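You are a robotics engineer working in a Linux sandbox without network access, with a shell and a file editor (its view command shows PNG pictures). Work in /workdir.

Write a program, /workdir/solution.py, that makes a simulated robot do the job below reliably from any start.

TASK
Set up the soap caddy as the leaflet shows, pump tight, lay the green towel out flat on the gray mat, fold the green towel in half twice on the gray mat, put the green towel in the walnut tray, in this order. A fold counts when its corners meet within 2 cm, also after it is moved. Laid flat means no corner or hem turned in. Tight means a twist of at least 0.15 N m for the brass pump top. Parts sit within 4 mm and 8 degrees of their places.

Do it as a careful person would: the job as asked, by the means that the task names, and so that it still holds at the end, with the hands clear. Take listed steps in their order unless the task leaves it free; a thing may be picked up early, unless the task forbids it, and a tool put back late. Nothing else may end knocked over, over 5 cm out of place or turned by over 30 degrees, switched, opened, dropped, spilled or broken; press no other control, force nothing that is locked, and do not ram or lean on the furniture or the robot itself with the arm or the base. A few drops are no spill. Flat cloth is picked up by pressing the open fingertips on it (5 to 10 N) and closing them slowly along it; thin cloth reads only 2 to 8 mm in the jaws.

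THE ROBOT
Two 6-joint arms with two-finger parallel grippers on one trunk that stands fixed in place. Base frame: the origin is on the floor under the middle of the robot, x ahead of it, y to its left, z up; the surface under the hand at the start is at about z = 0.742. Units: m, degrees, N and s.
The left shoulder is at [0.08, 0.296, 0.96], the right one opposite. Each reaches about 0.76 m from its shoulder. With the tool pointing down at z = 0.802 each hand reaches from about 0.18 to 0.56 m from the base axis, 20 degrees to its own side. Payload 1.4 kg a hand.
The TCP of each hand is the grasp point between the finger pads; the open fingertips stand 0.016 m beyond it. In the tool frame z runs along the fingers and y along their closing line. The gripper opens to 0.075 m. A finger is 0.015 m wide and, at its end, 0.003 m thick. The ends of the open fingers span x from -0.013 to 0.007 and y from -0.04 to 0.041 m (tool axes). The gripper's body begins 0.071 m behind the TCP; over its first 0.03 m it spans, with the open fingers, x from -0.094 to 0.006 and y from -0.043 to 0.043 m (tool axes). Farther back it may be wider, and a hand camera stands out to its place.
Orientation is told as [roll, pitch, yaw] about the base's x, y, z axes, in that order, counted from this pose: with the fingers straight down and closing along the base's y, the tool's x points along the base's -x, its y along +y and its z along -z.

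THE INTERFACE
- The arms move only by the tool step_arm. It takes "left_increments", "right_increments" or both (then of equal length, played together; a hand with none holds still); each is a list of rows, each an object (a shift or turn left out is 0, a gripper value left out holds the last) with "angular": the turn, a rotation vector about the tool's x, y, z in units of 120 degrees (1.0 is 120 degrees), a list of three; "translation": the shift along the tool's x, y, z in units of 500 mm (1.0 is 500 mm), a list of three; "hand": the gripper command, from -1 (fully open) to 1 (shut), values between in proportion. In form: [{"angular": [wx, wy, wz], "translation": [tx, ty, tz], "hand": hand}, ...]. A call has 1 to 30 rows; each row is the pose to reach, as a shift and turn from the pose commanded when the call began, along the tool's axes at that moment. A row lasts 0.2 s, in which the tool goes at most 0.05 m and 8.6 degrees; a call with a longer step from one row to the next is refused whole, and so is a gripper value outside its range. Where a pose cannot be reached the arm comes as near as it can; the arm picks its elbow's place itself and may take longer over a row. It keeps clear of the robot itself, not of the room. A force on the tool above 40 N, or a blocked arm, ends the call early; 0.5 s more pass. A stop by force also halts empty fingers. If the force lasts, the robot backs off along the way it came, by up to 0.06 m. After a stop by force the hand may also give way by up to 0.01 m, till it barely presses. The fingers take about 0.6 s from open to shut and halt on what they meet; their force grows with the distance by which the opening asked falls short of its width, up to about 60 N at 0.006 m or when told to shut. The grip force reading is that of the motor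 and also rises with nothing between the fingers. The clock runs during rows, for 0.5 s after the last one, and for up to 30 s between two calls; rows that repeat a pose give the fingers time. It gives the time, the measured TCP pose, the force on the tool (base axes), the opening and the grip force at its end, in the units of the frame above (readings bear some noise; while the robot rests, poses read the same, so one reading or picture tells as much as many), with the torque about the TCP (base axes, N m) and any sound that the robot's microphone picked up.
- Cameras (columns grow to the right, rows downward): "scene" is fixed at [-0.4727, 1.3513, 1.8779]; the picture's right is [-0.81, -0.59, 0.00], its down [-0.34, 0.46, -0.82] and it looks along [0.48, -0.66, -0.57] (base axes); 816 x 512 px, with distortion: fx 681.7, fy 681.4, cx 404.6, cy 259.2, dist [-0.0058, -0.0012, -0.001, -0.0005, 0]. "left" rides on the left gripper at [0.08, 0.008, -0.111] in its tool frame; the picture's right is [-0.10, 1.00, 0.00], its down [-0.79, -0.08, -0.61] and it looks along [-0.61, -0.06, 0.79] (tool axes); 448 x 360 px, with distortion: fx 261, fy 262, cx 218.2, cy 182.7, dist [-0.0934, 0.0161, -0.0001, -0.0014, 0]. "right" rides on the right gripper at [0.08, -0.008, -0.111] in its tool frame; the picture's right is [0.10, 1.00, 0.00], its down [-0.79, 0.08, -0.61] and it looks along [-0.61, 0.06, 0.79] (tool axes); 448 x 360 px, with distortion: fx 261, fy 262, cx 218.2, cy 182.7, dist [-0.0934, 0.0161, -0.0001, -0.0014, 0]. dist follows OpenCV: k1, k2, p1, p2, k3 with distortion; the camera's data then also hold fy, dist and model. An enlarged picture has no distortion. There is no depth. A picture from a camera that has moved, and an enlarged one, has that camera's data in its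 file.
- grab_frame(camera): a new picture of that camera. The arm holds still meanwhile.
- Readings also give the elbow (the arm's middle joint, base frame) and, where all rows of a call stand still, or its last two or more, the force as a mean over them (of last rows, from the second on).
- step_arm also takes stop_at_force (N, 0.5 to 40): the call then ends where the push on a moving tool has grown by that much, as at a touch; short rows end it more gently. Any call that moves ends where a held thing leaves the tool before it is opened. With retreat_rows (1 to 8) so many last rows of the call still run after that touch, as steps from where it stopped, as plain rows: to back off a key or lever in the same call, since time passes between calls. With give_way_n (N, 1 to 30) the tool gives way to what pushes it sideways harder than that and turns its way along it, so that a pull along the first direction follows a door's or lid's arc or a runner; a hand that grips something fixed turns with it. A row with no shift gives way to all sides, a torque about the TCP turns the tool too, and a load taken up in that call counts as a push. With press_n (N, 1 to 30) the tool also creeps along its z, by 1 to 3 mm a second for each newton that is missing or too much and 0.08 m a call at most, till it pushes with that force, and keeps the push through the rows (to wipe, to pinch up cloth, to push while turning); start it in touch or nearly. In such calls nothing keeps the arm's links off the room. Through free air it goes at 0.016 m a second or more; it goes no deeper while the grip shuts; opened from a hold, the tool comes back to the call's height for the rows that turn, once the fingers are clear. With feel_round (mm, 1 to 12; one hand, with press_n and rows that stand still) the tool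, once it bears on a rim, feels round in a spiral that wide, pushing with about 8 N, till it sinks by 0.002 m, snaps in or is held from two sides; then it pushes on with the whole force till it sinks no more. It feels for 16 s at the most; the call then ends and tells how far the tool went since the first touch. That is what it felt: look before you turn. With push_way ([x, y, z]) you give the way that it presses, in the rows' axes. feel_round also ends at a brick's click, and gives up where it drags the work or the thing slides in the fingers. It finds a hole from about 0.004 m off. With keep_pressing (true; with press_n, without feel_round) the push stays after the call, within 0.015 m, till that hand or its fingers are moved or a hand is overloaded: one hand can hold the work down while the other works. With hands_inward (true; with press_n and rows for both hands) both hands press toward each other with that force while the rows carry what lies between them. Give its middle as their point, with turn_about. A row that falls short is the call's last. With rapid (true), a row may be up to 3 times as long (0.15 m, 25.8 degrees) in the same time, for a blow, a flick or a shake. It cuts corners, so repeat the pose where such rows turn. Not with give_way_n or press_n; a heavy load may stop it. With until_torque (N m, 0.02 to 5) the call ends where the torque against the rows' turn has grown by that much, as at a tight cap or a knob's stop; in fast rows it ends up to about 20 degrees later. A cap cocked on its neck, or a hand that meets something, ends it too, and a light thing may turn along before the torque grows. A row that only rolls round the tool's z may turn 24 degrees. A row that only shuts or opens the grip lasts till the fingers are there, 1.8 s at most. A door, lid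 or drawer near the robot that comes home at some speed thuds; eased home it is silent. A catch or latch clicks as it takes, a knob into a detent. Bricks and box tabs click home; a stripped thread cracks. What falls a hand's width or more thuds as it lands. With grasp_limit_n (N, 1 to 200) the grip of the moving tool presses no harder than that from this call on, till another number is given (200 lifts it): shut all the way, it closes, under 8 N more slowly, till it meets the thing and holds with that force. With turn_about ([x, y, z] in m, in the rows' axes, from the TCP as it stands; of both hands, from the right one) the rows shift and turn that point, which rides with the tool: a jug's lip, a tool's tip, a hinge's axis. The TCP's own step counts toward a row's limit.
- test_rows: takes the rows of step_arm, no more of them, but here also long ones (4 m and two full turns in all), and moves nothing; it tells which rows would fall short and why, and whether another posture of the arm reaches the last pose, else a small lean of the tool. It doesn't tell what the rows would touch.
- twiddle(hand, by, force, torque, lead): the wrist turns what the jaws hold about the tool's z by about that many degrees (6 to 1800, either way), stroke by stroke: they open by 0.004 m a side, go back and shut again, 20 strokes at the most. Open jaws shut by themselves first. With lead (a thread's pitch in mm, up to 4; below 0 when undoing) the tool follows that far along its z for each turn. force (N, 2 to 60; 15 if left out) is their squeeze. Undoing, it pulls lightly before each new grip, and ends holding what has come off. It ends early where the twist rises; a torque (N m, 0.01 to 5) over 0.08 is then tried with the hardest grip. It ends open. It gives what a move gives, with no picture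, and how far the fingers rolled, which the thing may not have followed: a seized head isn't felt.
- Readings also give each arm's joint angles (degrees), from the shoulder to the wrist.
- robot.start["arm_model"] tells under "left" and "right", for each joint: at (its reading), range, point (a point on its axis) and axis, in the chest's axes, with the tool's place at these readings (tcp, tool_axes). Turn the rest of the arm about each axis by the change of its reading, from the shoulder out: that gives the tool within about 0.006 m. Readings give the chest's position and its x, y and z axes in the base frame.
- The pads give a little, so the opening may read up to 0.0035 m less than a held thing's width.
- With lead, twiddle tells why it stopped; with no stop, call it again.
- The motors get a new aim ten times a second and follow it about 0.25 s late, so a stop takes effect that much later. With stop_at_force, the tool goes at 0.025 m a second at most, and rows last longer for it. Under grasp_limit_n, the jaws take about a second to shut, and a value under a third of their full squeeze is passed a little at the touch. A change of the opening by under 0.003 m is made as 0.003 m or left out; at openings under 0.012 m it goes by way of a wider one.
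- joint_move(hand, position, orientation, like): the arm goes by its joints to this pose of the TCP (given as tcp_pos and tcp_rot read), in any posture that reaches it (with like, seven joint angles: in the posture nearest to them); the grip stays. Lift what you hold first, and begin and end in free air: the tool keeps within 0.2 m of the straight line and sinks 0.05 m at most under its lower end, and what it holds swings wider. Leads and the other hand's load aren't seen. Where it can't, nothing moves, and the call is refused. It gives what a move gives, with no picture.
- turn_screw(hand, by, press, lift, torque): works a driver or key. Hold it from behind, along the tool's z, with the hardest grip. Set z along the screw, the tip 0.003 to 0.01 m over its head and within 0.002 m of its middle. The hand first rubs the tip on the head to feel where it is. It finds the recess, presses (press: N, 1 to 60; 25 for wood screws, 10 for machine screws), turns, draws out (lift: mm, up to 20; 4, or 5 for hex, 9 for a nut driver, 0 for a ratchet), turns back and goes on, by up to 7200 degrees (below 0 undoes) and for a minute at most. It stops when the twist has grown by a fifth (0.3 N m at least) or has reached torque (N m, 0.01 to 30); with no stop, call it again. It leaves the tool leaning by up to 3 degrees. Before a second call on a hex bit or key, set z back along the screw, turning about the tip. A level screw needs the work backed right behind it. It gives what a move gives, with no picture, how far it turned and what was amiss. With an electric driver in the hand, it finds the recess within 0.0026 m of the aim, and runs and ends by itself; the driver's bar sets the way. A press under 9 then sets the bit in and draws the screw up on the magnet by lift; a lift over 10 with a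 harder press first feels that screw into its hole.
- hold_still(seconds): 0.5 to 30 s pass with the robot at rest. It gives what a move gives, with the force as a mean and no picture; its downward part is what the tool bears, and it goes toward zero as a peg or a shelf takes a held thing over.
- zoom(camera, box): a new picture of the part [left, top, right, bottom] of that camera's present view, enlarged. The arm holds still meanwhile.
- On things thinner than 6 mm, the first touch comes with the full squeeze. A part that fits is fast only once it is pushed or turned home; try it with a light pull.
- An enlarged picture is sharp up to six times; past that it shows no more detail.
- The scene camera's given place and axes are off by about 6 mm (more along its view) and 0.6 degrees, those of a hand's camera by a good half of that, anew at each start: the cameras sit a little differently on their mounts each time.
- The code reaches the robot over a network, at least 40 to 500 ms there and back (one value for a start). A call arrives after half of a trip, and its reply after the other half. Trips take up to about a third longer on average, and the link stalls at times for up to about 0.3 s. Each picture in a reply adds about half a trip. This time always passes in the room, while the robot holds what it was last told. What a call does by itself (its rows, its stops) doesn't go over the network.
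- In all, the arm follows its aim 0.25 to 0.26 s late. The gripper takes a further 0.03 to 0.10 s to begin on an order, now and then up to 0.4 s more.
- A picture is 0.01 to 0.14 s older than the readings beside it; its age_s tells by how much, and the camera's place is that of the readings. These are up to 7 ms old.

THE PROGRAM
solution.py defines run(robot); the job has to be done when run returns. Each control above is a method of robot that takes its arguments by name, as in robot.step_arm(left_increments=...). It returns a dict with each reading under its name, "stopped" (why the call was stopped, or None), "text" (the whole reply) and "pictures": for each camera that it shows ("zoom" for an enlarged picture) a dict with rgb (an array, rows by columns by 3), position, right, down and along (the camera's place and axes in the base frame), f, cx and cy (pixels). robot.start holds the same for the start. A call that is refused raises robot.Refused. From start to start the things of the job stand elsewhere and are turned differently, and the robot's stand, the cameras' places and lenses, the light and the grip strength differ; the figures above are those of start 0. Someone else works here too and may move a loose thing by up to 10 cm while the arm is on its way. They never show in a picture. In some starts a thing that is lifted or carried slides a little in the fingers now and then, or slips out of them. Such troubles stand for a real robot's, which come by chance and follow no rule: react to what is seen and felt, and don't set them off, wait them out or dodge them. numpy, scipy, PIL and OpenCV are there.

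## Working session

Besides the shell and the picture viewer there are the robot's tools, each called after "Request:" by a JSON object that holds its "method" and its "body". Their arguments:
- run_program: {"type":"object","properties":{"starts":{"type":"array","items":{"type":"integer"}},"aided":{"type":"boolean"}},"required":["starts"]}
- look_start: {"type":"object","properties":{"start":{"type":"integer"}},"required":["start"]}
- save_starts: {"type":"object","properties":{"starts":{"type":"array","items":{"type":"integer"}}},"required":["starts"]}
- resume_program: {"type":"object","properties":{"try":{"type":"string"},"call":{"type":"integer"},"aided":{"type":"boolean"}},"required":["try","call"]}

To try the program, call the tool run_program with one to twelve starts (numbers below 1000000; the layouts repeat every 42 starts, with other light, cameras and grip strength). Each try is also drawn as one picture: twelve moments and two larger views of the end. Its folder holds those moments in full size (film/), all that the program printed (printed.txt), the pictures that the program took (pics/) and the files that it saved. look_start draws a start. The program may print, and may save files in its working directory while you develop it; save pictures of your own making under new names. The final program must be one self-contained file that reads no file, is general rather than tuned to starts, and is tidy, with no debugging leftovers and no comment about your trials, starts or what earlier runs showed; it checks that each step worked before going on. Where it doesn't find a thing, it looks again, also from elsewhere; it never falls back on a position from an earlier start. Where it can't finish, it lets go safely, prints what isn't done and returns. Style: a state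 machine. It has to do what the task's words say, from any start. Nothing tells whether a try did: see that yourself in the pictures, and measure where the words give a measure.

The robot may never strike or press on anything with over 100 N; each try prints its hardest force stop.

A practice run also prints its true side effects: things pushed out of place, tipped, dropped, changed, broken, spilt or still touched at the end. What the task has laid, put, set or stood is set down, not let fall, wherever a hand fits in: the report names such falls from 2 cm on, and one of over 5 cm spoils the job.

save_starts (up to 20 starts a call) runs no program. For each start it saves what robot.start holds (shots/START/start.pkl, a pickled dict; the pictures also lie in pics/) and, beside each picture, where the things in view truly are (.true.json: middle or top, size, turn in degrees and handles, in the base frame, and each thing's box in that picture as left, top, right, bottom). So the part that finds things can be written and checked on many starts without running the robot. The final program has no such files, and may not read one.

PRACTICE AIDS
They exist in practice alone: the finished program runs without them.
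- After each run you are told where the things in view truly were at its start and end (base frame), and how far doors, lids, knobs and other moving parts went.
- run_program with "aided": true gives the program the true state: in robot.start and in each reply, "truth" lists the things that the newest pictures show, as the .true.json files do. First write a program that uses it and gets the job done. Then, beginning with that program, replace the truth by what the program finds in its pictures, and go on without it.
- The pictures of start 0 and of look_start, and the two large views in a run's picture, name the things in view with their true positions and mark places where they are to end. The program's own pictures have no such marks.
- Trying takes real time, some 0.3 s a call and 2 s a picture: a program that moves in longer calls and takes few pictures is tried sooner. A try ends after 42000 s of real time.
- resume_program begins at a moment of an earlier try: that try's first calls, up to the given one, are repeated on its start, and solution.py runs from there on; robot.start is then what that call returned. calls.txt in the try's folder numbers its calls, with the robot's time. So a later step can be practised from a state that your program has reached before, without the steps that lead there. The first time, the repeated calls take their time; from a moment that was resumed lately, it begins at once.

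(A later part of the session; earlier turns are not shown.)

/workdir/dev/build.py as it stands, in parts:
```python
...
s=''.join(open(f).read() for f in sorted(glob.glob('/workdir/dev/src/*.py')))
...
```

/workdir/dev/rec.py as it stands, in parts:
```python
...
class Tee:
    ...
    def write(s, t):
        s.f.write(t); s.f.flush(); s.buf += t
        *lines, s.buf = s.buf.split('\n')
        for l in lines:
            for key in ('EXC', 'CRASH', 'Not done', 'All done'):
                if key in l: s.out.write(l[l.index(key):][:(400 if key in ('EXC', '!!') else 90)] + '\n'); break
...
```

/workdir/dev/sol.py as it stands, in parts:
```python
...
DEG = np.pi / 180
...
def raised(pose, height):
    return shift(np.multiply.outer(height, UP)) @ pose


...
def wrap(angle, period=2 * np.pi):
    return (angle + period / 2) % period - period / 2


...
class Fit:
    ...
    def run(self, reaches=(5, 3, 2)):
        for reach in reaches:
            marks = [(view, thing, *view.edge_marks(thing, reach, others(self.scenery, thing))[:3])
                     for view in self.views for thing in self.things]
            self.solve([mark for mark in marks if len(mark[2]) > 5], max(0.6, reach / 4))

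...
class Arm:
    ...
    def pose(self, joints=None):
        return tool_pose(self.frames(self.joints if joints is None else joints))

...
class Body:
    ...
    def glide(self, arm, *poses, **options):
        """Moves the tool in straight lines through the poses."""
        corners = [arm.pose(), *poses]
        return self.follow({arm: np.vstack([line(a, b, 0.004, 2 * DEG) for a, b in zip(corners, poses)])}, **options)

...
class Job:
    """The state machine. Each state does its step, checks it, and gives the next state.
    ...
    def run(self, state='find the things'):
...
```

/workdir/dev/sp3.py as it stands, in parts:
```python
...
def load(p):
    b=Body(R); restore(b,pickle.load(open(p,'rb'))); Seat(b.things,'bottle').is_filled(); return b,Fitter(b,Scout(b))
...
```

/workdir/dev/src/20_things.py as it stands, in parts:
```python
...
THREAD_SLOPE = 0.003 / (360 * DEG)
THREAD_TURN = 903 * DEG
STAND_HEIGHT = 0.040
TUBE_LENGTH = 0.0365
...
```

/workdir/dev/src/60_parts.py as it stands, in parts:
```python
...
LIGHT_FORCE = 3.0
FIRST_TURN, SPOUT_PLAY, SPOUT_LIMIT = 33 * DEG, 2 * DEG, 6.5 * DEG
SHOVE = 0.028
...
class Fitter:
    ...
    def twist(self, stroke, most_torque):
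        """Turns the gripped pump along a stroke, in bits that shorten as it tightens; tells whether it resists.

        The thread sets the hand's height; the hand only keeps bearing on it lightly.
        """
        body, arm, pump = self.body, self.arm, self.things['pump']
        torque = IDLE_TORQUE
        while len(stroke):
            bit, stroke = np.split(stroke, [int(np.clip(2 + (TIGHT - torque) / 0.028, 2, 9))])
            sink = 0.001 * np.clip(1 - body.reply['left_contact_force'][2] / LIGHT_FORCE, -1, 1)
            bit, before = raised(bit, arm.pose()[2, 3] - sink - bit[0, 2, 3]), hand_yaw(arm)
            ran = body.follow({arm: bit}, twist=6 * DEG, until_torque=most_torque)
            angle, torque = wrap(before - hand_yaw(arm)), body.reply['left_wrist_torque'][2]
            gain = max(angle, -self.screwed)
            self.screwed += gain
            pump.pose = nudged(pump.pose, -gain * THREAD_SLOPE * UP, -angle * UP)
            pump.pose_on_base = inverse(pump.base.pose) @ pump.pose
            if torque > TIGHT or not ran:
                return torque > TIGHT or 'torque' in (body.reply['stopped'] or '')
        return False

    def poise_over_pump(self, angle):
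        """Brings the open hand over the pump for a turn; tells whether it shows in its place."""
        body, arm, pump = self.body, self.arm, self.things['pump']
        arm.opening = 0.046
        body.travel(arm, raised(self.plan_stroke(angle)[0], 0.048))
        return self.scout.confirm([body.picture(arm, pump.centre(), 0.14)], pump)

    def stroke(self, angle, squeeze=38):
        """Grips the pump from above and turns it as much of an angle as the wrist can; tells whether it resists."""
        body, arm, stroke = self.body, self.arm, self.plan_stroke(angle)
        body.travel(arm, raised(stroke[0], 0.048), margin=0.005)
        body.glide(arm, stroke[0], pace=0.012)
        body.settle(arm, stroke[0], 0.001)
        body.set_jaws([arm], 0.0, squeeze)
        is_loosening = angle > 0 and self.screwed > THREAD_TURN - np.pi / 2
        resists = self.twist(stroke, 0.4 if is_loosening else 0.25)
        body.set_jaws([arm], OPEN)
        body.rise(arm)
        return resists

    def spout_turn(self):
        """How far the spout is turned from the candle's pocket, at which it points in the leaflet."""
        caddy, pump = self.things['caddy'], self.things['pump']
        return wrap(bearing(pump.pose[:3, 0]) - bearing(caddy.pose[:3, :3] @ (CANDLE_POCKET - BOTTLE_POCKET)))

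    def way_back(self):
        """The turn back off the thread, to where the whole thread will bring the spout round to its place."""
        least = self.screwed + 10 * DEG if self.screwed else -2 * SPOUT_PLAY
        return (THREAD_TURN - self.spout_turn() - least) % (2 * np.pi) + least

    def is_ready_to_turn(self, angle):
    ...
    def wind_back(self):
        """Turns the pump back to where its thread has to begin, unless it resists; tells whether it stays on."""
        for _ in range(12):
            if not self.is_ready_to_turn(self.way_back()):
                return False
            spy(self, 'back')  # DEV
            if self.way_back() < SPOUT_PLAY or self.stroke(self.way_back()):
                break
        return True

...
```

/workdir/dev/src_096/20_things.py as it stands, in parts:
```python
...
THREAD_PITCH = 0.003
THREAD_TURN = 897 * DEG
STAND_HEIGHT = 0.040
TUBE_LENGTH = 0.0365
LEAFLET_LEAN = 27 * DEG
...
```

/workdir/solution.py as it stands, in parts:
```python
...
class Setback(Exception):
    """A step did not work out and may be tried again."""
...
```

Request:
{"method": "run_program", "body": {"starts": [504,505,506,507,508,509], "aided": true}}

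```text
start 504: the program ran to its end; ended at 1125 s after 652 calls; force stops 0; side effects: none; picture: runs/100_start504/film.png
truly, at the start (base frame, m): square soap bottle middle [0.246, 0.501, 0.785], turned -20.0 degrees; votive candle middle [0.324, 0.486, 0.765], turned -176.0 degrees; soap dish middle [0.208, 0.345, 0.749], turned -14.0 degrees; guest soap middle [0.222, 0.265, 0.751], turned 6.0 degrees; brass pump top middle [0.443, 0.532, 0.755], turned -149.0 degrees; green towel middle [0.533, -0.331, 0.759], its own corners [[0.515, -0.233, 0.743], [0.481, -0.344, 0.743], [0.479, -0.415, 0.763], [0.588, -0.232, 0.743]], 34% lying open; gray mat top [0.355, 0.005, 0.742], turned -90.0 degrees; walnut tray top [0.293, -0.38, 0.746], turned -101.0 degrees; pump stand middle [0.399, 0.433, 0.76], turned -90.0 degrees; marble soap caddy middle [0.35, 0.31, 0.751], turned -90.0 degrees; walnut tray middle [0.293, -0.38, 0.751], turned -101.0 degrees
truly, at the end (base frame, m): square soap bottle middle [0.383, 0.344, 0.793], turned -91.0 degrees; votive candle middle [0.324, 0.486, 0.765], turned -176.0 degrees; soap dish middle [0.208, 0.345, 0.749], turned -14.0 degrees; guest soap middle [0.222, 0.265, 0.751], turned 6.0 degrees; brass pump top middle [0.38, 0.336, 0.831], turned -112.0 degrees; green towel middle [0.533, -0.331, 0.759], its own corners [[0.515, -0.233, 0.743], [0.481, -0.344, 0.743], [0.479, -0.415, 0.763], [0.588, -0.232, 0.743]], 34% lying open; gray mat top [0.355, 0.005, 0.742], turned -90.0 degrees; walnut tray top [0.293, -0.38, 0.746], turned -101.0 degrees; marble soap caddy middle [0.35, 0.31, 0.751], turned -90.0 degrees; walnut tray middle [0.293, -0.38, 0.751], turned -101.0 degrees; pump stand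 middle [0.399, 0.433, 0.76], turned -90.0 degrees; soap caddy leaflet middle [0.685, 0.189, 0.873], turned -96.0 degrees
Not done: spout toward the candle

start 505: the program ran to its end; ended at 1199 s after 625 calls; force stops 0; side effects: none; picture: runs/100_start505/film.png
truly, at the start (base frame, m): square soap bottle middle [0.24, 0.562, 0.785], turned -21.0 degrees; votive candle middle [0.496, 0.535, 0.765], turned 24.0 degrees; soap dish middle [0.223, 0.466, 0.749], turned -1.0 degrees; guest soap middle [0.225, 0.319, 0.751], turned -9.0 degrees; brass pump top middle [0.388, 0.576, 0.755], turned 40.0 degrees; green towel middle [0.541, -0.3, 0.759], its own corners [[0.568, -0.215, 0.743], [0.485, -0.288, 0.743], [0.476, -0.343, 0.78], [0.636, -0.223, 0.743]], 33% lying open; gray mat top [0.355, 0.055, 0.742], turned -90.0 degrees; walnut tray top [0.27, -0.325, 0.746], turned -97.0 degrees; pump stand middle [0.399, 0.483, 0.76], turned -90.0 degrees; marble soap caddy middle [0.35, 0.36, 0.751], turned -90.0 degrees; walnut tray middle [0.27, -0.325, 0.751], turned -97.0 degrees
truly, at the end (base frame, m): square soap bottle middle [0.383, 0.394, 0.793], turned -91.0 degrees; votive candle middle [0.496, 0.535, 0.765], turned 24.0 degrees; soap dish middle [0.223, 0.466, 0.749], turned -1.0 degrees; guest soap middle [0.225, 0.319, 0.751], turned -9.0 degrees; brass pump top middle [0.382, 0.385, 0.831], turned -99.0 degrees; green towel middle [0.541, -0.3, 0.759], its own corners [[0.568, -0.215, 0.743], [0.485, -0.288, 0.743], [0.476, -0.343, 0.78], [0.636, -0.223, 0.743]], 33% lying open; gray mat top [0.355, 0.055, 0.742], turned -90.0 degrees; walnut tray top [0.27, -0.325, 0.746], turned -97.0 degrees; marble soap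 caddy middle [0.35, 0.36, 0.751], turned -90.0 degrees; walnut tray middle [0.27, -0.325, 0.751], turned -97.0 degrees; pump stand middle [0.399, 0.483, 0.76], turned -90.0 degrees; soap caddy leaflet middle [0.659, 0.269, 0.873], turned -82.0 degrees
Not done: spout toward the candle

start 506: the program ran to its end; ended at 1182 s after 880 calls; force stops 0; side effects: none; picture: runs/100_start506/film.png
truly, at the start (base frame, m): square soap bottle middle [0.558, 0.449, 0.785], turned -113.0 degrees; votive candle middle [0.386, 0.5, 0.765], turned 49.0 degrees; soap dish middle [0.296, 0.512, 0.749], turned -178.0 degrees; guest soap middle [0.265, 0.345, 0.751], turned 9.0 degrees; brass pump top middle [0.537, 0.58, 0.755], turned -14.0 degrees; green towel middle [0.565, -0.304, 0.76], its own corners [[0.577, -0.208, 0.743], [0.514, -0.298, 0.743], [0.47, -0.414, 0.761], [0.648, -0.229, 0.743]], 36% lying open; gray mat top [0.405, 0.055, 0.742], turned -90.0 degrees; marble soap caddy middle [0.4, 0.36, 0.751], turned -90.0 degrees; pump stand middle [0.474, 0.529, 0.76], turned -98.0 degrees; walnut tray middle [0.352, -0.334, 0.751], turned -107.0 degrees; soap caddy leaflet middle [0.728, 0.231, 0.873], turned -96.0 degrees
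truly, at the end (base frame, m): square soap bottle middle [0.433, 0.394, 0.793], turned -91.0 degrees; votive candle middle [0.386, 0.5, 0.765], turned 49.0 degrees; soap dish middle [0.296, 0.512, 0.749], turned -178.0 degrees; guest soap middle [0.265, 0.345, 0.751], turned 9.0 degrees; brass pump top middle [0.432, 0.385, 0.831], turned -95.0 degrees; green towel middle [0.565, -0.304, 0.76], its own corners [[0.577, -0.208, 0.743], [0.514, -0.298, 0.743], [0.47, -0.414, 0.761], [0.648, -0.229, 0.743]], 36% lying open; gray mat top [0.405, 0.055, 0.742], turned -90.0 degrees; walnut tray top [0.352, -0.334, 0.746], turned -107.0 degrees; walnut tray middle [0.352, -0.334, 0.751], turned -107.0 degrees; marble soap caddy middle [0.4, 0.36, 0.751], turned -90.0 degrees; pump stand middle [0.473, 0.528, 0.76], turned -97.0 degrees; soap caddy leaflet middle [0.728, 0.231, 0.873], turned -96.0 degrees
All done

start 507: the program ran to its end; ended at 1089 s after 669 calls; force stops 0; side effects: none; picture: runs/100_start507/film.png
truly, at the start (base frame, m): square soap bottle middle [0.317, 0.604, 0.785], turned -43.0 degrees; votive candle middle [0.236, 0.513, 0.765], turned -90.0 degrees; soap dish middle [0.413, 0.559, 0.749], turned -70.0 degrees; guest soap middle [0.205, 0.641, 0.751], turned 151.0 degrees; brass pump top middle [0.533, 0.527, 0.784], turned -17.0 degrees; green towel middle [0.538, -0.296, 0.76], its own corners [[0.531, -0.191, 0.743], [0.48, -0.298, 0.743], [0.46, -0.419, 0.774], [0.618, -0.216, 0.745]], 38% lying open; gray mat top [0.355, 0.105, 0.742], turned -90.0 degrees; walnut tray top [0.301, -0.278, 0.746], turned -105.0 degrees; marble soap caddy middle [0.35, 0.41, 0.751], turned -90.0 degrees; pump stand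 middle [0.524, 0.53, 0.76], turned -107.0 degrees; walnut tray middle [0.301, -0.278, 0.751], turned -105.0 degrees; soap caddy leaflet middle [0.664, 0.21, 0.873], turned -77.0 degrees
truly, at the end (base frame, m): square soap bottle middle [0.383, 0.444, 0.793], turned -91.0 degrees; votive candle middle [0.236, 0.513, 0.765], turned -90.0 degrees; soap dish middle [0.413, 0.559, 0.749], turned -70.0 degrees; brass pump top middle [0.381, 0.435, 0.831], turned -100.0 degrees; green towel middle [0.538, -0.296, 0.76], its own corners [[0.531, -0.191, 0.743], [0.48, -0.298, 0.743], [0.46, -0.419, 0.774], [0.618, -0.216, 0.745]], 38% lying open; gray mat top [0.355, 0.105, 0.742], turned -90.0 degrees; walnut tray top [0.301, -0.278, 0.746], turned -105.0 degrees; walnut tray middle [0.301, -0.278, 0.751], turned -105.0 degrees; marble soap caddy middle [0.35, 0.41, 0.751], turned -90.0 degrees; soap caddy leaflet middle [0.664, 0.21, 0.873], turned -77.0 degrees; pump stand middle [0.517, 0.526, 0.76], turned -108.0 degrees
Not done: spout toward the candle

start 508: the program ran to its end; ended at 1128 s after 668 calls; force stops 0; side effects: none; picture: runs/100_start508/film.png
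truly, at the start (base frame, m): square soap bottle middle [0.349, 0.62, 0.785], turned 114.0 degrees; votive candle middle [0.246, 0.445, 0.765], turned -106.0 degrees; soap dish middle [0.336, 0.527, 0.749], turned 6.0 degrees; guest soap middle [0.263, 0.375, 0.751], turned -1.0 degrees; brass pump top middle [0.55, 0.603, 0.755], turned -77.0 degrees; green towel middle [0.556, -0.275, 0.763], its own corners [[0.581, -0.181, 0.743], [0.505, -0.261, 0.743], [0.453, -0.378, 0.771], [0.63, -0.212, 0.743]], 34% lying open; gray mat top [0.405, 0.105, 0.742], turned -90.0 degrees; walnut tray top [0.311, -0.254, 0.746], turned -87.0 degrees; walnut tray middle [0.311, -0.254, 0.751], turned -87.0 degrees; marble soap caddy middle [0.4, 0.41, 0.751], turned -90.0 degrees; pump stand middle [0.449, 0.533, 0.76], turned -90.0 degrees
truly, at the end (base frame, m): square soap bottle middle [0.433, 0.444, 0.793], turned 89.0 degrees; votive candle middle [0.246, 0.445, 0.765], turned -106.0 degrees; soap dish middle [0.336, 0.527, 0.749], turned 6.0 degrees; guest soap middle [0.263, 0.375, 0.751], turned -1.0 degrees; brass pump top middle [0.431, 0.435, 0.831], turned -104.0 degrees; green towel middle [0.556, -0.275, 0.763], its own corners [[0.581, -0.181, 0.743], [0.505, -0.261, 0.743], [0.453, -0.378, 0.771], [0.63, -0.212, 0.743]], 34% lying open; gray mat top [0.405, 0.105, 0.742], turned -90.0 degrees; walnut tray top [0.311, -0.254, 0.746], turned -87.0 degrees; walnut tray middle [0.311, -0.254, 0.751], turned -87.0 degrees; marble soap caddy middle [0.4, 0.41, 0.751], turned -90.0 degrees; pump stand middle [0.449, 0.533, 0.76], turned -90.0 degrees; soap caddy leaflet middle [0.718, 0.323, 0.873], turned -90.0 degrees
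Not done: spout toward the candle

start 509: the program ran to its end; ended at 1269 s after 793 calls; force stops 0; side effects: none; picture: runs/100_start509/film.png
truly, at the start (base frame, m): square soap bottle middle [0.437, 0.489, 0.785], turned 96.0 degrees; votive candle middle [0.353, 0.336, 0.765], turned -108.0 degrees; soap dish middle [0.349, 0.428, 0.749], turned 1.0 degrees; guest soap middle [0.365, 0.246, 0.751], turned 7.0 degrees; brass pump top middle [0.701, 0.358, 0.755], turned -171.0 degrees; green towel middle [0.707, -0.348, 0.759], its own corners [[0.738, -0.268, 0.743], [0.652, -0.336, 0.743], [0.642, -0.389, 0.78], [0.781, -0.262, 0.743]], 32% lying open; gray mat top [0.505, 0.005, 0.742], turned -90.0 degrees; walnut tray top [0.417, -0.347, 0.746], turned -83.0 degrees; marble soap caddy middle [0.5, 0.31, 0.751], turned -90.0 degrees; pump stand middle [0.549, 0.433, 0.76], turned -90.0 degrees; walnut tray middle [0.417, -0.347, 0.751], turned -83.0 degrees
truly, at the end (base frame, m): square soap bottle middle [0.534, 0.344, 0.793], turned 88.0 degrees; votive candle middle [0.353, 0.336, 0.765], turned -108.0 degrees; soap dish middle [0.349, 0.428, 0.749], turned 1.0 degrees; guest soap middle [0.365, 0.246, 0.751], turned 7.0 degrees; brass pump top middle [0.528, 0.338, 0.831], turned -137.0 degrees; green towel middle [0.707, -0.348, 0.759], its own corners [[0.738, -0.268, 0.743], [0.652, -0.336, 0.743], [0.642, -0.389, 0.78], [0.781, -0.262, 0.743]], 32% lying open; gray mat top [0.505, 0.005, 0.742], turned -90.0 degrees; walnut tray top [0.417, -0.347, 0.746], turned -83.0 degrees; walnut tray middle [0.417, -0.347, 0.751], turned -83.0 degrees; marble soap caddy middle [0.5, 0.31, 0.751], turned -92.0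 degrees; pump stand middle [0.549, 0.433, 0.76], turned -90.0 degrees
Not done: spout toward the candle
```

```bash
cd /workdir/dev; cp final_093.py ../solution.py; cat > sp4.py <<'E'
import sys,glob,re
for d in sorted(glob.glob('/workdir/runs/%s_*'%sys.argv[1])):
    o=''
    for m in re.finditer(r'## (\d+) (\w+) est (\S+) true (\S+) foot (\d+) tilt (\d+)|(Setback.*)',open(d+'/out.txt').read()):
        if m.group(7): o+=' {%s}'%m.group(7)[11:60]; continue
        n,tag,est,true,foot,tilt=m.groups()[:6]
        o+=' %s%s/%s%s'%(tag[0],true,foot[-1],'t'+tilt if int(tilt)>1 else '')+('(%s)'%est if abs((float(est)-float(true)+180)%360-180)>2.5 else '')+('\n     ' if tag=='end' else '')
    print(d[-3:],o.rstrip())
E
python sp4.py 100
```

```text
504  s-106/8 b-139/8 b55/8 b-177/8 f-177/8 f-11/6 f156/5 f-35/3 f132/2 e-13/0
      b-13/0 b-179/2 b14/4 b-152/5 b41/7 b-131/8 b61/8 b-178/8 f-178/8 f-11/6 f155/5 f-36/3 f134/2 e-7/0
      b-7/0 b-173/2 b20/4 b-147/5 b46/7 b-132/8 b60/8 b-177/8 f-177/8 f-11/6 f155/5 f-35/3 f131/2 e-22/0
505  s104/8 b71/8 b-177/8 f-177/8 f-12/6 f155/5 f-25/3 f144/2 e-10/0
      b-10/0 b-177/2 b17/4 b-149/5 b43/7 b-124/8 b68/8 b-179/8 f-179/8 f-11/6 f155/5 f-25/3 f141/2 e-14/0
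      b-14/0 b171/2(-177.0) b5/3 b-161/5 b32/7 b-176/8 f-176/8 f-10/6 f156/5 f-22/3 f145/2 e-9/0
506  s-92/8 b-125/8 b69/8 b-177/8 f-177/8 f-11/6 f156/5 f-23/3 f144/2 e-10/0
      b-10/0 b-176/2 b17/4 b-148/5 b45/7 b-122/8 b71/8 b-178/8 b-176/8 f-176/8 f-10/6 f157/5 f-25/3 f142/2 e-12/0
      b-12/0 b169/2(-179.4) b4/3 b-162/5 b29/7 b-176/8 f-176/8 f-9/6 f158/5 f-23/3 f143/2(138.4) e-5/0
507  s-47/8 b-80/8 b76/8 b-178/8 f-178/8 f-12/6 f155/5 f-18/3 f148/2 e-12/0
      b-12/0 b179/2(-177.3) b14/4 b-152/5 b41/7 b-126/8 b65/8 b-178/8(-175.4) f-178/8 f-12/6 f155/5 f-18/3 f148/2 e-15/0
      b-15/0 b179/2 b12/4 b-154/5 b39/7 b-128/8 b64/8 b-178/8 f-178/8 f-11/6 f155/5 f-19/3 f148/2 e-10/0
508  {"seat the bottle": the bottle has moved} s-90/8 b-123/8 b69/8 b-178/8 f-178/8 f-9/6 f158/5 f-21/3 f145/2 e-9/0
      b-9/0 b174/2(-174.4) b8/3 b-159/5 b33/7 b-176/8 f-176/8 f-8/7 f158/5 f-23/3 f143/2 f-20/0 e-28/0
      b-28/0 b59/1 b-119/3 b75/4 b-118/6 b73/7 b-178/8 b-176/8 f-176/8 f-9/6 f158/5 f-21/3 f146/2 e-14/0
509  {"seat the bottle": the pump has slid in the jaws} {"set down": no clear way for the left arm} s147/8 b114/8 b-176/8 f-176/8 f-6/6 f160/5 f-33/3 f133/2 e-9/0
      b-9/0 b-176/2 b18/4 b-149/5 b45/7 b-134/8 b58/8 b-176/8 f-176/8 f-6/7 f160/5 f-33/4 f133/2 f-39/1 e-95/0
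      b-95/0 b57/2 b-132/3 b59/5 b-135/6 b58/8 b-135/8 b55/8 b-177/8 f-177/8 f-11/7 f156/5 f-38/3 f129/2 f-35/0 e-45/0
```

```bash
cd /workdir/dev; cat > sp5.py <<'E'
import sys,glob,re,pickle
for d in sorted(glob.glob('/workdir/runs/%s_*'%sys.argv[1])):
    S=[(int(m.group(1)),m.group(2),int(m.group(3))) for m in re.finditer(r'## (\d+) (\w+) est \S+ true (\S+)',open(d+'/out.txt').read())]
    f=open(d+'/log.pkl','rb'); L={}
    while True:
        try: n,name,kw,r=pickle.load(f); L[n]=(kw,r)
        except EOFError: break
    for i,(n,tag,t) in enumerate(S):
        if tag=='forth' and S[i-1][1]=='back':
            e=next((s for s in S[i:] if s[1]=='end'),None)
            if not e: continue
            k=next(k for k in range(n,n+30) if 'until_torque' in L[k][0])
            last=[k for k in range(n,e[0]) if 'until_torque' in L[k][0]][-2:]
            print(d[-3:],'turn',(t-e[2])%360,'F',[L[j][1]['left_contact_force'][2] for j in range(k-2,k+5)],'dz',[round((L[j][1]['left_tcp_pos'][2]-L[k-1][1]['left_tcp_pos'][2])*1e3,1) for j in range(k,k+5)],'T',[(L[j][1]['left_wrist_torque'][2],bool(L[j][1]['stopped'])*1) for j in last])
E
python sp5.py 100
```

```text
504 turn 196 F [1.4, 2.0, 0.0, -1.3, 0.9, 1.9, 3.2] dz [-0.2, -0.1, -0.7, -1.3, -1.7] T [(0.29, 0), (0.33, 0)]
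504 turn 189 F [2.7, 4.2, 0.0, -0.1, 0.6, 1.3, 3.0] dz [0.2, 0.0, -0.3, -0.9, -1.0] T [(0.1, 0), (0.3, 0)]
504 turn 205 F [2.1, 2.5, 0.0, -1.1, 0.1, 0.8, 2.4] dz [1.3, -0.1, -0.4, -0.9, -1.4] T [(0.2, 0), (0.33, 0)]
505 turn 193 F [-0.1, 0.8, 0.3, 1.4, 3.1, 2.8, 0.9] dz [0.2, 0.0, 0.2, 0.0, 0.1] T [(0.27, 0), (0.36, 0)]
505 turn 195 F [-0.2, 0.2, 0.0, 0.8, 0.5, 1.3, 1.8] dz [0.1, 0.0, 0.4, 0.2, 0.0] T [(0.29, 0), (0.32, 0)]
505 turn 193 F [-3.4, -0.5, -0.4, 0.0, 0.5, 4.0, 2.3] dz [-0.6, -0.6, -0.4, -0.7, -0.3] T [(0.22, 0), (0.35, 0)]
506 turn 193 F [-0.5, 0.5, 1.0, 0.7, 0.8, 0.6, 3.2] dz [-0.5, -1.0, -1.9, -1.8, -1.5] T [(0.28, 0), (0.37, 0)]
506 turn 196 F [-2.7, 0.1, -0.6, -0.2, 0.9, 0.3, 3.1] dz [-1.3, -1.8, -2.3, -2.3, -2.6] T [(0.26, 0), (0.36, 0)]
506 turn 189 F [-2.7, -0.1, -0.4, -0.1, 1.2, 1.6, 3.0] dz [-1.8, -2.2, -2.5, -2.9, -2.2] T [(0.17, 0), (0.34, 0)]
507 turn 194 F [1.2, 1.3, -0.5, 0.1, 0.9, 1.0, -0.9] dz [0.4, 0.0, 0.4, 0.2, 0.3] T [(0.29, 0), (0.34, 0)]
507 turn 197 F [-0.8, 0.5, 0.1, -0.1, 0.2, 3.1, 1.8] dz [0.0, -0.2, 0.1, -0.8, -0.3] T [(0.27, 0), (0.33, 0)]
507 turn 192 F [0.6, 1.5, -0.3, 1.8, 0.3, 2.7, 1.5] dz [0.2, 0.2, 0.0, 0.0, 0.1] T [(0.26, 0), (0.36, 0)]
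508 turn 191 F [-0.8, 0.2, -0.1, -0.2, 0.9, 5.3, 2.2] dz [-0.2, -0.6, -1.4, -1.9, -2.2] T [(0.27, 0), (0.31, 0)]
508 turn 212 F [-0.1, 0.3, -0.5, -1.6, 0.3, 3.9, 2.1] dz [1.1, -0.5, -1.1, -1.6, -2.0] T [(0.25, 0), (-0.04, 1)]
508 turn 198 F [-2.0, 0.1, 0.5, 0.0, 0.5, 3.5, 1.6] dz [-0.4, -0.9, -1.6, -2.4, -2.5] T [(0.17, 0), (0.33, 0)]
509 turn 193 F [-1.7, -0.4, 0.4, -1.0, 0.4, -0.2, -0.1] dz [-1.0, -1.7, -1.2, -1.3, -1.5] T [(0.28, 0), (0.33, 0)]
509 turn 279 F [-1.4, 0.1, 1.2, 2.3, 3.0, 2.5, 2.6] dz [-1.2, -0.7, -0.7, -0.7, -0.7] T [(0.15, 0), (0.35, 0)]
509 turn 228 F [0.3, 0.2, -1.3, 0.6, -0.9, -1.2, 1.8] dz [2.0, 1.1, -0.1, -0.6, -0.6] T [(0.2, 0), (-0.05, 1)]
```

```bash
cd /workdir/dev; cat > sp6.py <<'E'
import sys,glob,re,pickle,numpy as np
for d in sorted(glob.glob('/workdir/runs/%s'%sys.argv[1])):
    S=[(int(m.group(1)),m.group(2),int(m.group(3))) for m in re.finditer(r'## (\d+) (\w+) est \S+ true (\S+)',open(d+'/out.txt').read())]
    f=open(d+'/log.pkl','rb'); L={}
    while True:
        try: n,name,kw,r=pickle.load(f); L[n]=(kw,r)
        except EOFError: break
    for i,(n,tag,t) in enumerate(S):
        if tag=='forth' and S[i-1][1]=='back':
            k=next(k for k in range(n,n+30) if 'until_torque' in L[k][0]); o=[]
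            for j in range(k-2,k+5):
                T={t['name'].split()[-1]:t for t in L[j][1]['truth']}; p=T['top']
                o.append('%.0f/t%d %s'%(p['foot_top_z'][0]*1e3-790,p['tilt'],np.round(L[j][1]['left_contact_force'][:2]).astype(int)))
            print(d[-3:],' | '.join(o))
E
python sp6.py '100_start50[59]'
```

```text
505 8/t0 [-6 -1] | 8/t0 [-2 -1] | 8/t0 [-3  0] | 8/t0 [-3 -2] | 7/t1 [-3 -1] | 7/t0 [4 2] | 7/t0 [2 0]
505 8/t0 [4 0] | 8/t1 [4 0] | 8/t1 [-6 -1] | 8/t1 [-8 -1] | 8/t1 [-5 -1] | 7/t0 [-1  0] | 7/t0 [2 2]
505 8/t0 [-3  0] | 8/t0 [ 0 -1] | 8/t0 [-6  0] | 8/t0 [-3  0] | 7/t0 [-4  0] | 7/t0 [-2  0] | 7/t0 [7 2]
509 8/t0 [4 1] | 8/t1 [-2  0] | 8/t0 [-7 -2] | 8/t0 [-12  -1] | 7/t0 [3 0] | 7/t1 [-1 -1] | 7/t1 [2 1]
509 8/t0 [-10  -3] | 8/t2 [0 0] | 8/t3 [-11  -2] | 8/t3 [-6  0] | 8/t3 [2 0] | 8/t3 [-7  0] | 7/t2 [4 0]
509 8/t0 [1 0] | 8/t0 [-4  0] | 10/t0 [-12  -1] | 9/t0 [5 1] | 8/t0 [1 0] | 7/t0 [-3  0] | 7/t0 [-1  1]
```

```bash
cd /workdir/dev; python - <<'E'
p='src/60_parts.py'; s=open(p).read()
def rep(a,b):
    global s
    assert s.count(a)==1,(a,s.count(a)); s=s.replace(a,b)
rep('gain = max(angle, -self.screwed)','gain = max(angle, -THREAD_RUN_UP - self.screwed)')
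rep('''        """Grips the pump from above and turns it as much of an angle as the wrist can; tells whether it resists."""
''','''        """Grips the pump from above and turns it as much of an angle as the wrist can; tells whether it resists.

        A pump that has run off its thread is started on it again before the jaws open.
        """
''')
rep('''        resists = self.twist(stroke, 0.4 if is_loosening else 0.25)
''','''        resists = self.twist(stroke, 0.4 if is_loosening else 0.25)
        if self.screwed < FIRST_TURN - THREAD_RUN_UP and angle > 0:
            self.bear_down()
            self.twist(stroke[:-13:-1], 0.25)
''')
rep('''    def poise_over_pump(self, angle):''','''    def bear_down(self):
        for _ in range(3):
            if self.body.reply['left_contact_force'][2] < LIGHT_FORCE:
                self.body.glide(self.arm, raised(self.arm.pose(), -0.001))

    def poise_over_pump(self, angle):''')
rep('''        least = self.screwed + 10 * DEG if self.screwed else -2 * SPOUT_PLAY
        return (THREAD_TURN - self.spout_turn() - least) % (2 * np.pi) + least
''','''        least = self.screwed + THREAD_RUN_UP
        return least + (THREAD_TURN - self.screwed - self.spout_turn()) % (2 * np.pi)

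    def is_aimed(self):
        return self.screwed < 2 * FIRST_TURN and abs(wrap(THREAD_TURN - self.screwed - self.spout_turn())) < SPOUT_PLAY
''')
rep('if self.way_back() < SPOUT_PLAY or self.stroke','if self.is_aimed() or self.stroke')
rep('33 * DEG, 2 * DEG, 6.5','33 * DEG, 3.5 * DEG, 6.5')
open(p,'w').write(s)
p='src/20_things.py'; s=open(p).read()
rep('THREAD_TURN = 903 * DEG\n','THREAD_TURN = 897 * DEG\nTHREAD_RUN_UP = 16 * DEG\n')
open(p,'w').write(s)
E
cat > t_pump.py <<'E'
def main(rec):
    job=Job(rec); job.SPOUT_TRIES=0
    job.repeated_states['seat the candle']=lambda:'wind the pump back' if job.windings<3 else 'withdraw'; job.GOALS=job.GOALS[:2]
    job.run()
E
sh mk.sh t_pump.py
```

```text
(no output)
```

Request:
{"method": "run_program", "body": {"starts": [509,510,511,518,522,523], "aided": true}}

```text
start 509: the program ran to its end; ended at 1256 s after 765 calls; force stops 0; side effects: none; picture: runs/101_start509/film.png
truly, at the start (base frame, m): square soap bottle middle [0.437, 0.489, 0.785], turned 96.0 degrees; votive candle middle [0.353, 0.336, 0.765], turned -108.0 degrees; soap dish middle [0.349, 0.428, 0.749], turned 1.0 degrees; guest soap middle [0.365, 0.246, 0.751], turned 7.0 degrees; brass pump top middle [0.701, 0.358, 0.755], turned -171.0 degrees; green towel middle [0.707, -0.348, 0.759], its own corners [[0.738, -0.268, 0.743], [0.652, -0.336, 0.743], [0.642, -0.389, 0.78], [0.781, -0.262, 0.743]], 32% lying open; gray mat top [0.505, 0.005, 0.742], turned -90.0 degrees; walnut tray top [0.417, -0.347, 0.746], turned -83.0 degrees; marble soap caddy middle [0.5, 0.31, 0.751], turned -90.0 degrees; pump stand middle [0.549, 0.433, 0.76], turned -90.0 degrees; walnut tray middle [0.417, -0.347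, 0.751], turned -83.0 degrees
truly, at the end (base frame, m): square soap bottle middle [0.533, 0.344, 0.793], turned 89.0 degrees; votive candle middle [0.353, 0.336, 0.765], turned -108.0 degrees; soap dish middle [0.349, 0.428, 0.749], turned 1.0 degrees; guest soap middle [0.365, 0.246, 0.751], turned 7.0 degrees; brass pump top middle [0.533, 0.335, 0.831], turned -89.0 degrees; green towel middle [0.707, -0.348, 0.759], its own corners [[0.738, -0.268, 0.743], [0.652, -0.336, 0.743], [0.642, -0.389, 0.78], [0.781, -0.262, 0.743]], 32% lying open; gray mat top [0.505, 0.005, 0.742], turned -90.0 degrees; walnut tray top [0.417, -0.347, 0.746], turned -83.0 degrees; walnut tray middle [0.417, -0.347, 0.751], turned -83.0 degrees; marble soap caddy middle [0.5, 0.31, 0.751], turned -90.0 degrees; pump stand middle [0.549, 0.433, 0.76], turned -90.0 degrees
All done

start 510: the program ran to its end; ended at 1154 s after 726 calls; force stops 0; side effects: none; picture: runs/101_start510/film.png
truly, at the start (base frame, m): square soap bottle middle [0.59, 0.431, 0.785], turned 78.0 degrees; votive candle middle [0.354, 0.499, 0.765], turned -143.0 degrees; soap dish middle [0.449, 0.487, 0.749], turned -90.0 degrees; guest soap middle [0.304, 0.243, 0.751], turned 4.0 degrees; brass pump top middle [0.604, 0.356, 0.755], turned 89.0 degrees; green towel middle [0.676, -0.356, 0.758], its own corners [[0.65, -0.27, 0.743], [0.625, -0.376, 0.743], [0.637, -0.465, 0.767], [0.745, -0.248, 0.743]], 34% lying open; gray mat top [0.455, -0.045, 0.742], turned -90.0 degrees; walnut tray top [0.397, -0.414, 0.746], turned -88.0 degrees; pump stand middle [0.499, 0.383, 0.76], turned -90.0 degrees; marble soap caddy middle [0.45, 0.26, 0.751], turned -90.0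 degrees; walnut tray middle [0.397, -0.414, 0.751], turned -88.0 degrees
truly, at the end (base frame, m): square soap bottle middle [0.483, 0.294, 0.793], turned 89.0 degrees; votive candle middle [0.354, 0.499, 0.765], turned -143.0 degrees; soap dish middle [0.449, 0.487, 0.749], turned -90.0 degrees; guest soap middle [0.304, 0.243, 0.751], turned 4.0 degrees; brass pump top middle [0.485, 0.285, 0.831], turned -80.0 degrees; green towel middle [0.676, -0.356, 0.758], its own corners [[0.65, -0.27, 0.743], [0.625, -0.376, 0.743], [0.637, -0.465, 0.767], [0.745, -0.248, 0.743]], 34% lying open; gray mat top [0.455, -0.045, 0.742], turned -90.0 degrees; walnut tray top [0.397, -0.414, 0.746], turned -88.0 degrees; marble soap caddy middle [0.45, 0.26, 0.751], turned -90.0 degrees; walnut tray middle [0.397, -0.414, 0.751], turned -88.0 degrees; pump stand middle [0.499, 0.383, 0.76], turned -90.0 degrees
Not done: spout toward the candle

start 511: the program ran to its end; ended at 1045 s after 613 calls; force stops 0; side effects: none; picture: runs/101_start511/film.png
truly, at the start (base frame, m): square soap bottle middle [0.35, 0.591, 0.785], turned 141.0 degrees; votive candle middle [0.368, 0.501, 0.765], turned 34.0 degrees; soap dish middle [0.609, 0.463, 0.749], turned -26.0 degrees; guest soap middle [0.278, 0.317, 0.751], turned 11.0 degrees; brass pump top middle [0.532, 0.561, 0.755], turned 84.0 degrees; green towel middle [0.551, -0.354, 0.759], its own corners [[0.558, -0.259, 0.743], [0.459, -0.334, 0.77], [0.477, -0.442, 0.745], [0.64, -0.27, 0.743]], 38% lying open; gray mat top [0.405, 0.055, 0.742], turned -90.0 degrees; walnut tray top [0.375, -0.311, 0.746], turned -90.0 degrees; pump stand middle [0.449, 0.483, 0.76], turned -90.0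 degrees; marble soap caddy middle [0.4, 0.36, 0.751], turned -90.0 degrees; walnut tray middle [0.375, -0.311, 0.751], turned -90.0 degrees
truly, at the end (base frame, m): square soap bottle middle [0.433, 0.394, 0.793], turned 89.0 degrees; votive candle middle [0.368, 0.501, 0.765], turned 34.0 degrees; soap dish middle [0.609, 0.463, 0.749], turned -26.0 degrees; guest soap middle [0.278, 0.317, 0.751], turned 11.0 degrees; brass pump top middle [0.433, 0.385, 0.831], turned -92.0 degrees; green towel middle [0.551, -0.354, 0.759], its own corners [[0.558, -0.259, 0.743], [0.459, -0.334, 0.77], [0.477, -0.442, 0.745], [0.64, -0.27, 0.743]], 38% lying open; gray mat top [0.405, 0.055, 0.742], turned -90.0 degrees; walnut tray top [0.375, -0.311, 0.746], turned -90.0 degrees; walnut tray middle [0.375, -0.311, 0.751], turned -90.0 degrees; marble soap caddy middle [0.4, 0.36, 0.751], turned -90.0 degrees; pump stand middle [0.449, 0.483, 0.76], turned -90.0 degrees; soap caddy leaflet middle [0.72, 0.178, 0.873], turned -91.0 degrees
All done

start 518: the program ran to its end; ended at 1303 s after 990 calls; force stops 0; side effects: none; picture: runs/101_start518/film.png
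truly, at the start (base frame, m): square soap bottle middle [0.646, 0.379, 0.785], turned 95.0 degrees; votive candle middle [0.345, 0.326, 0.765], turned -92.0 degrees; soap dish middle [0.423, 0.425, 0.749], turned -4.0 degrees; guest soap middle [0.369, 0.264, 0.751], turned -4.0 degrees; brass pump top middle [0.431, 0.54, 0.755], turned 115.0 degrees; green towel middle [0.664, -0.381, 0.759], its own corners [[0.678, -0.288, 0.743], [0.609, -0.37, 0.743], [0.566, -0.475, 0.775], [0.764, -0.311, 0.743]], 37% lying open; gray mat top [0.505, 0.005, 0.742], turned -90.0 degrees; walnut tray top [0.457, -0.381, 0.746], turned -82.0 degrees; pump stand middle [0.549, 0.433, 0.76], turned -90.0 degrees; marble soap caddy middle [0.5, 0.31, 0.751], turned -90.0 degrees; walnut tray middle [0.457, -0.381, 0.751], turned -82.0 degrees
truly, at the end (base frame, m): square soap bottle middle [0.533, 0.344, 0.793], turned 89.0 degrees; votive candle middle [0.345, 0.326, 0.765], turned -92.0 degrees; soap dish middle [0.423, 0.425, 0.749], turned -4.0 degrees; guest soap middle [0.369, 0.264, 0.751], turned -4.0 degrees; brass pump top middle [0.533, 0.335, 0.831], turned -87.0 degrees; green towel middle [0.664, -0.381, 0.759], its own corners [[0.678, -0.288, 0.743], [0.609, -0.37, 0.743], [0.566, -0.475, 0.775], [0.764, -0.311, 0.743]], 37% lying open; gray mat top [0.505, 0.005, 0.742], turned -90.0 degrees; walnut tray top [0.457, -0.381, 0.746], turned -82.0 degrees; walnut tray middle [0.457, -0.381, 0.751], turned -82.0 degrees; marble soap caddy middle [0.5, 0.31, 0.751], turned -90.0 degrees; pump stand middle [0.549, 0.433, 0.76], turned -90.0 degrees
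All done

start 522: the program ran to its end; ended at 1199 s after 745 calls; force stops 0; side effects: none; picture: runs/101_start522/film.png
truly, at the start (base frame, m): square soap bottle middle [0.585, 0.305, 0.785], turned 82.0 degrees; votive candle middle [0.371, 0.324, 0.765], turned 12.0 degrees; soap dish middle [0.268, 0.3, 0.749], turned 11.0 degrees; guest soap middle [0.262, 0.396, 0.751], turned -85.0 degrees; brass pump top middle [0.583, 0.416, 0.755], turned 161.0 degrees; green towel middle [0.57, -0.463, 0.759], its own corners [[0.603, -0.379, 0.743], [0.515, -0.45, 0.743], [0.497, -0.51, 0.767], [0.677, -0.404, 0.743]], 32% lying open; gray mat top [0.405, -0.095, 0.742], turned -90.0 degrees; walnut tray top [0.319, -0.463, 0.746], turned -85.0 degrees; marble soap caddy middle [0.4, 0.21, 0.751], turned -90.0 degrees; pump stand middle [0.449, 0.333, 0.76], turned -90.0 degrees; walnut tray middle [0.319, -0.463, 0.751], turned -85.0 degrees
truly, at the end (base frame, m): square soap bottle middle [0.433, 0.244, 0.793], turned 89.0 degrees; votive candle middle [0.371, 0.324, 0.765], turned 12.0 degrees; soap dish middle [0.268, 0.3, 0.749], turned 11.0 degrees; guest soap middle [0.262, 0.396, 0.751], turned -85.0 degrees; brass pump top middle [0.434, 0.235, 0.831], turned -88.0 degrees; green towel middle [0.57, -0.463, 0.759], its own corners [[0.603, -0.379, 0.743], [0.515, -0.45, 0.743], [0.497, -0.51, 0.767], [0.677, -0.404, 0.743]], 32% lying open; gray mat top [0.405, -0.095, 0.742], turned -90.0 degrees; walnut tray top [0.319, -0.463, 0.746], turned -85.0 degrees; marble soap caddy middle [0.4, 0.21, 0.751], turned -90.0 degrees; pump stand middle [0.449, 0.333, 0.76], turned -90.0 degrees; walnut tray middle [0.319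, -0.463, 0.751], turned -85.0 degrees
All done

start 523: the program ran to its end; ended at 951 s after 641 calls; force stops 0; side effects: none; picture: runs/101_start523/film.png
truly, at the start (base frame, m): square soap bottle middle [0.176, 0.631, 0.785], turned 9.0 degrees; votive candle middle [0.294, 0.575, 0.765], turned 88.0 degrees; soap dish middle [0.206, 0.536, 0.749], turned 12.0 degrees; guest soap middle [0.236, 0.412, 0.751], turned 1.0 degrees; brass pump top middle [0.351, 0.57, 0.759], turned -7.0 degrees; green towel middle [0.53, -0.187, 0.762], its own corners [[0.528, -0.093, 0.743], [0.472, -0.185, 0.743], [0.465, -0.245, 0.766], [0.588, -0.112, 0.743]], 33% lying open; gray mat top [0.355, 0.155, 0.742], turned -90.0 degrees; walnut tray top [0.294, -0.233, 0.746], turned -74.0 degrees; pump stand middle [0.399, 0.583, 0.76], turned -90.0 degrees; marble soap caddy middle [0.35, 0.46, 0.751], turned -90.0 degrees; walnut tray middle [0.294, -0.233, 0.751], turned -74.0 degrees
truly, at the end (base frame, m): square soap bottle middle [0.383, 0.494, 0.793], turned -91.0 degrees; votive candle middle [0.294, 0.575, 0.765], turned 88.0 degrees; soap dish middle [0.206, 0.536, 0.749], turned 12.0 degrees; guest soap middle [0.236, 0.412, 0.751], turned 1.0 degrees; brass pump top middle [0.383, 0.485, 0.831], turned -90.0 degrees; green towel middle [0.53, -0.187, 0.762], its own corners [[0.528, -0.093, 0.743], [0.472, -0.185, 0.743], [0.465, -0.245, 0.766], [0.588, -0.112, 0.743]], 33% lying open; gray mat top [0.355, 0.155, 0.742], turned -90.0 degrees; walnut tray top [0.294, -0.233, 0.746], turned -74.0 degrees; walnut tray middle [0.294, -0.233, 0.751], turned -74.0 degrees; marble soap caddy middle [0.35, 0.46, 0.751], turned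 -90.0 degrees; pump stand middle [0.399, 0.583, 0.76], turned -90.0 degrees; soap caddy leaflet middle [0.695, 0.258, 0.873], turned -90.0 degrees
All done
```

```bash
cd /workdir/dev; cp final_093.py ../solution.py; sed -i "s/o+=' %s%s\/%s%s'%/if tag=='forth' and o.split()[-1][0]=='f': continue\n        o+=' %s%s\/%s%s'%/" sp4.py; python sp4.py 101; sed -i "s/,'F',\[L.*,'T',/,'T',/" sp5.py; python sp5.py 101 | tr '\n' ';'
```

```text
509  s149/8 b116/8 b163/8 f163/8 e2/0
      b2/0 b-164/2 b30/4 b-136/5 b59/7 b-168/8 b-11/8 b146/8 b164/8 f164/8 e-3/0
      b-3/0 b-170/2 b24/3 b-142/5 b52/7 b-169/8 b-8/8 b150/8 b161/8 f161/8 e1/0
510  s119/8 b86/8 b162/8 f162/8 e2/0
      b2/0 b-163/2(-160.4) b31/4 b-141/5 b53/7 b-171/8 b-10/8 b148/8(144.8) b167/8 f167/8 e8/0
      b8/0 b-158/2 b36/4 b-140/5 b54/7 b-169/8 b-10/8 b150/8 b163/8 f163/8 e10/0
511  s-122/8 b-155/8 b4/8 b161/8 f161/8 e1/0
      b1/0 b-167/2 b28/4 b-140/5 b52/7 b160/8(164.0) f160/8 e-3/0
      b-3/0 b-168/2 b26/4 b-140/5 b53/7 b161/8 f161/8 e-2/0
518  s150/8 b117/8 b162/8 f162/8 e1/0
      b1/0 b-165/2 b29/4 b-136/5 b56/7 b-164/8 b-4/8 b155/8 b164/8 f164/8 e0/0
      b0/0 b-166/2 b28/4 b-139/5 b56/7 b161/8 f161/8 e3/0
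522  s-120/8 b-153/8 b10/8 b161/8 f161/8 e1/0
      b1/0 b-166/2 b27/4 b-146/5 b46/7 b162/8 f162/8 e5/0
      b5/0 b-162/2 b32/4 b-147/5 b46/7 b162/8 f162/8 e2/0
523  s119/8 b87/8 b162/8 f162/8 e3/0
      b3/0 b-163/2 b31/4 b-136/5 b58/7 b-141/8 b22/8 b162/8 f162/8 e-2/0
      b-2/0 b-178/2(-167.7) b16/3 b-151/5 b40/7 b162/8 f162/8 e0/0
509 turn 161 T [(0.27, 0), (0.32, 0)];509 turn 167 T [(0.29, 0), (0.43, 0)];509 turn 160 T [(0.17, 0), (0.34, 0)];510 turn 160 T [(0.24, 0), (0.31, 0)];510 turn 159 T [(0.14, 0), (0.35, 0)];510 turn 153 T [(0.11, 0), (0.3, 0)];511 turn 160 T [(0.23, 0), (0.32, 0)];511 turn 163 T [(0.21, 0), (0.33, 0)];511 turn 163 T [(0.18, 0), (0.32, 0)];518 turn 161 T [(0.21, 0), (0.35, 0)];518 turn 164 T [(0.25, 0), (0.35, 0)];518 turn 158 T [(0.27, 0), (0.35, 0)];522 turn 160 T [(0.1, 0), (0.35, 0)];522 turn 157 T [(0.16, 0), (0.34, 0)];522 turn 160 T [(0.29, 0), (0.33, 0)];523 turn 159 T [(0.15, 0), (0.34, 0)];523 turn 164 T [(0.18, 0), (0.42, 0)];523 turn 162 T [(0.26, 0), (0.35, 0)];
```

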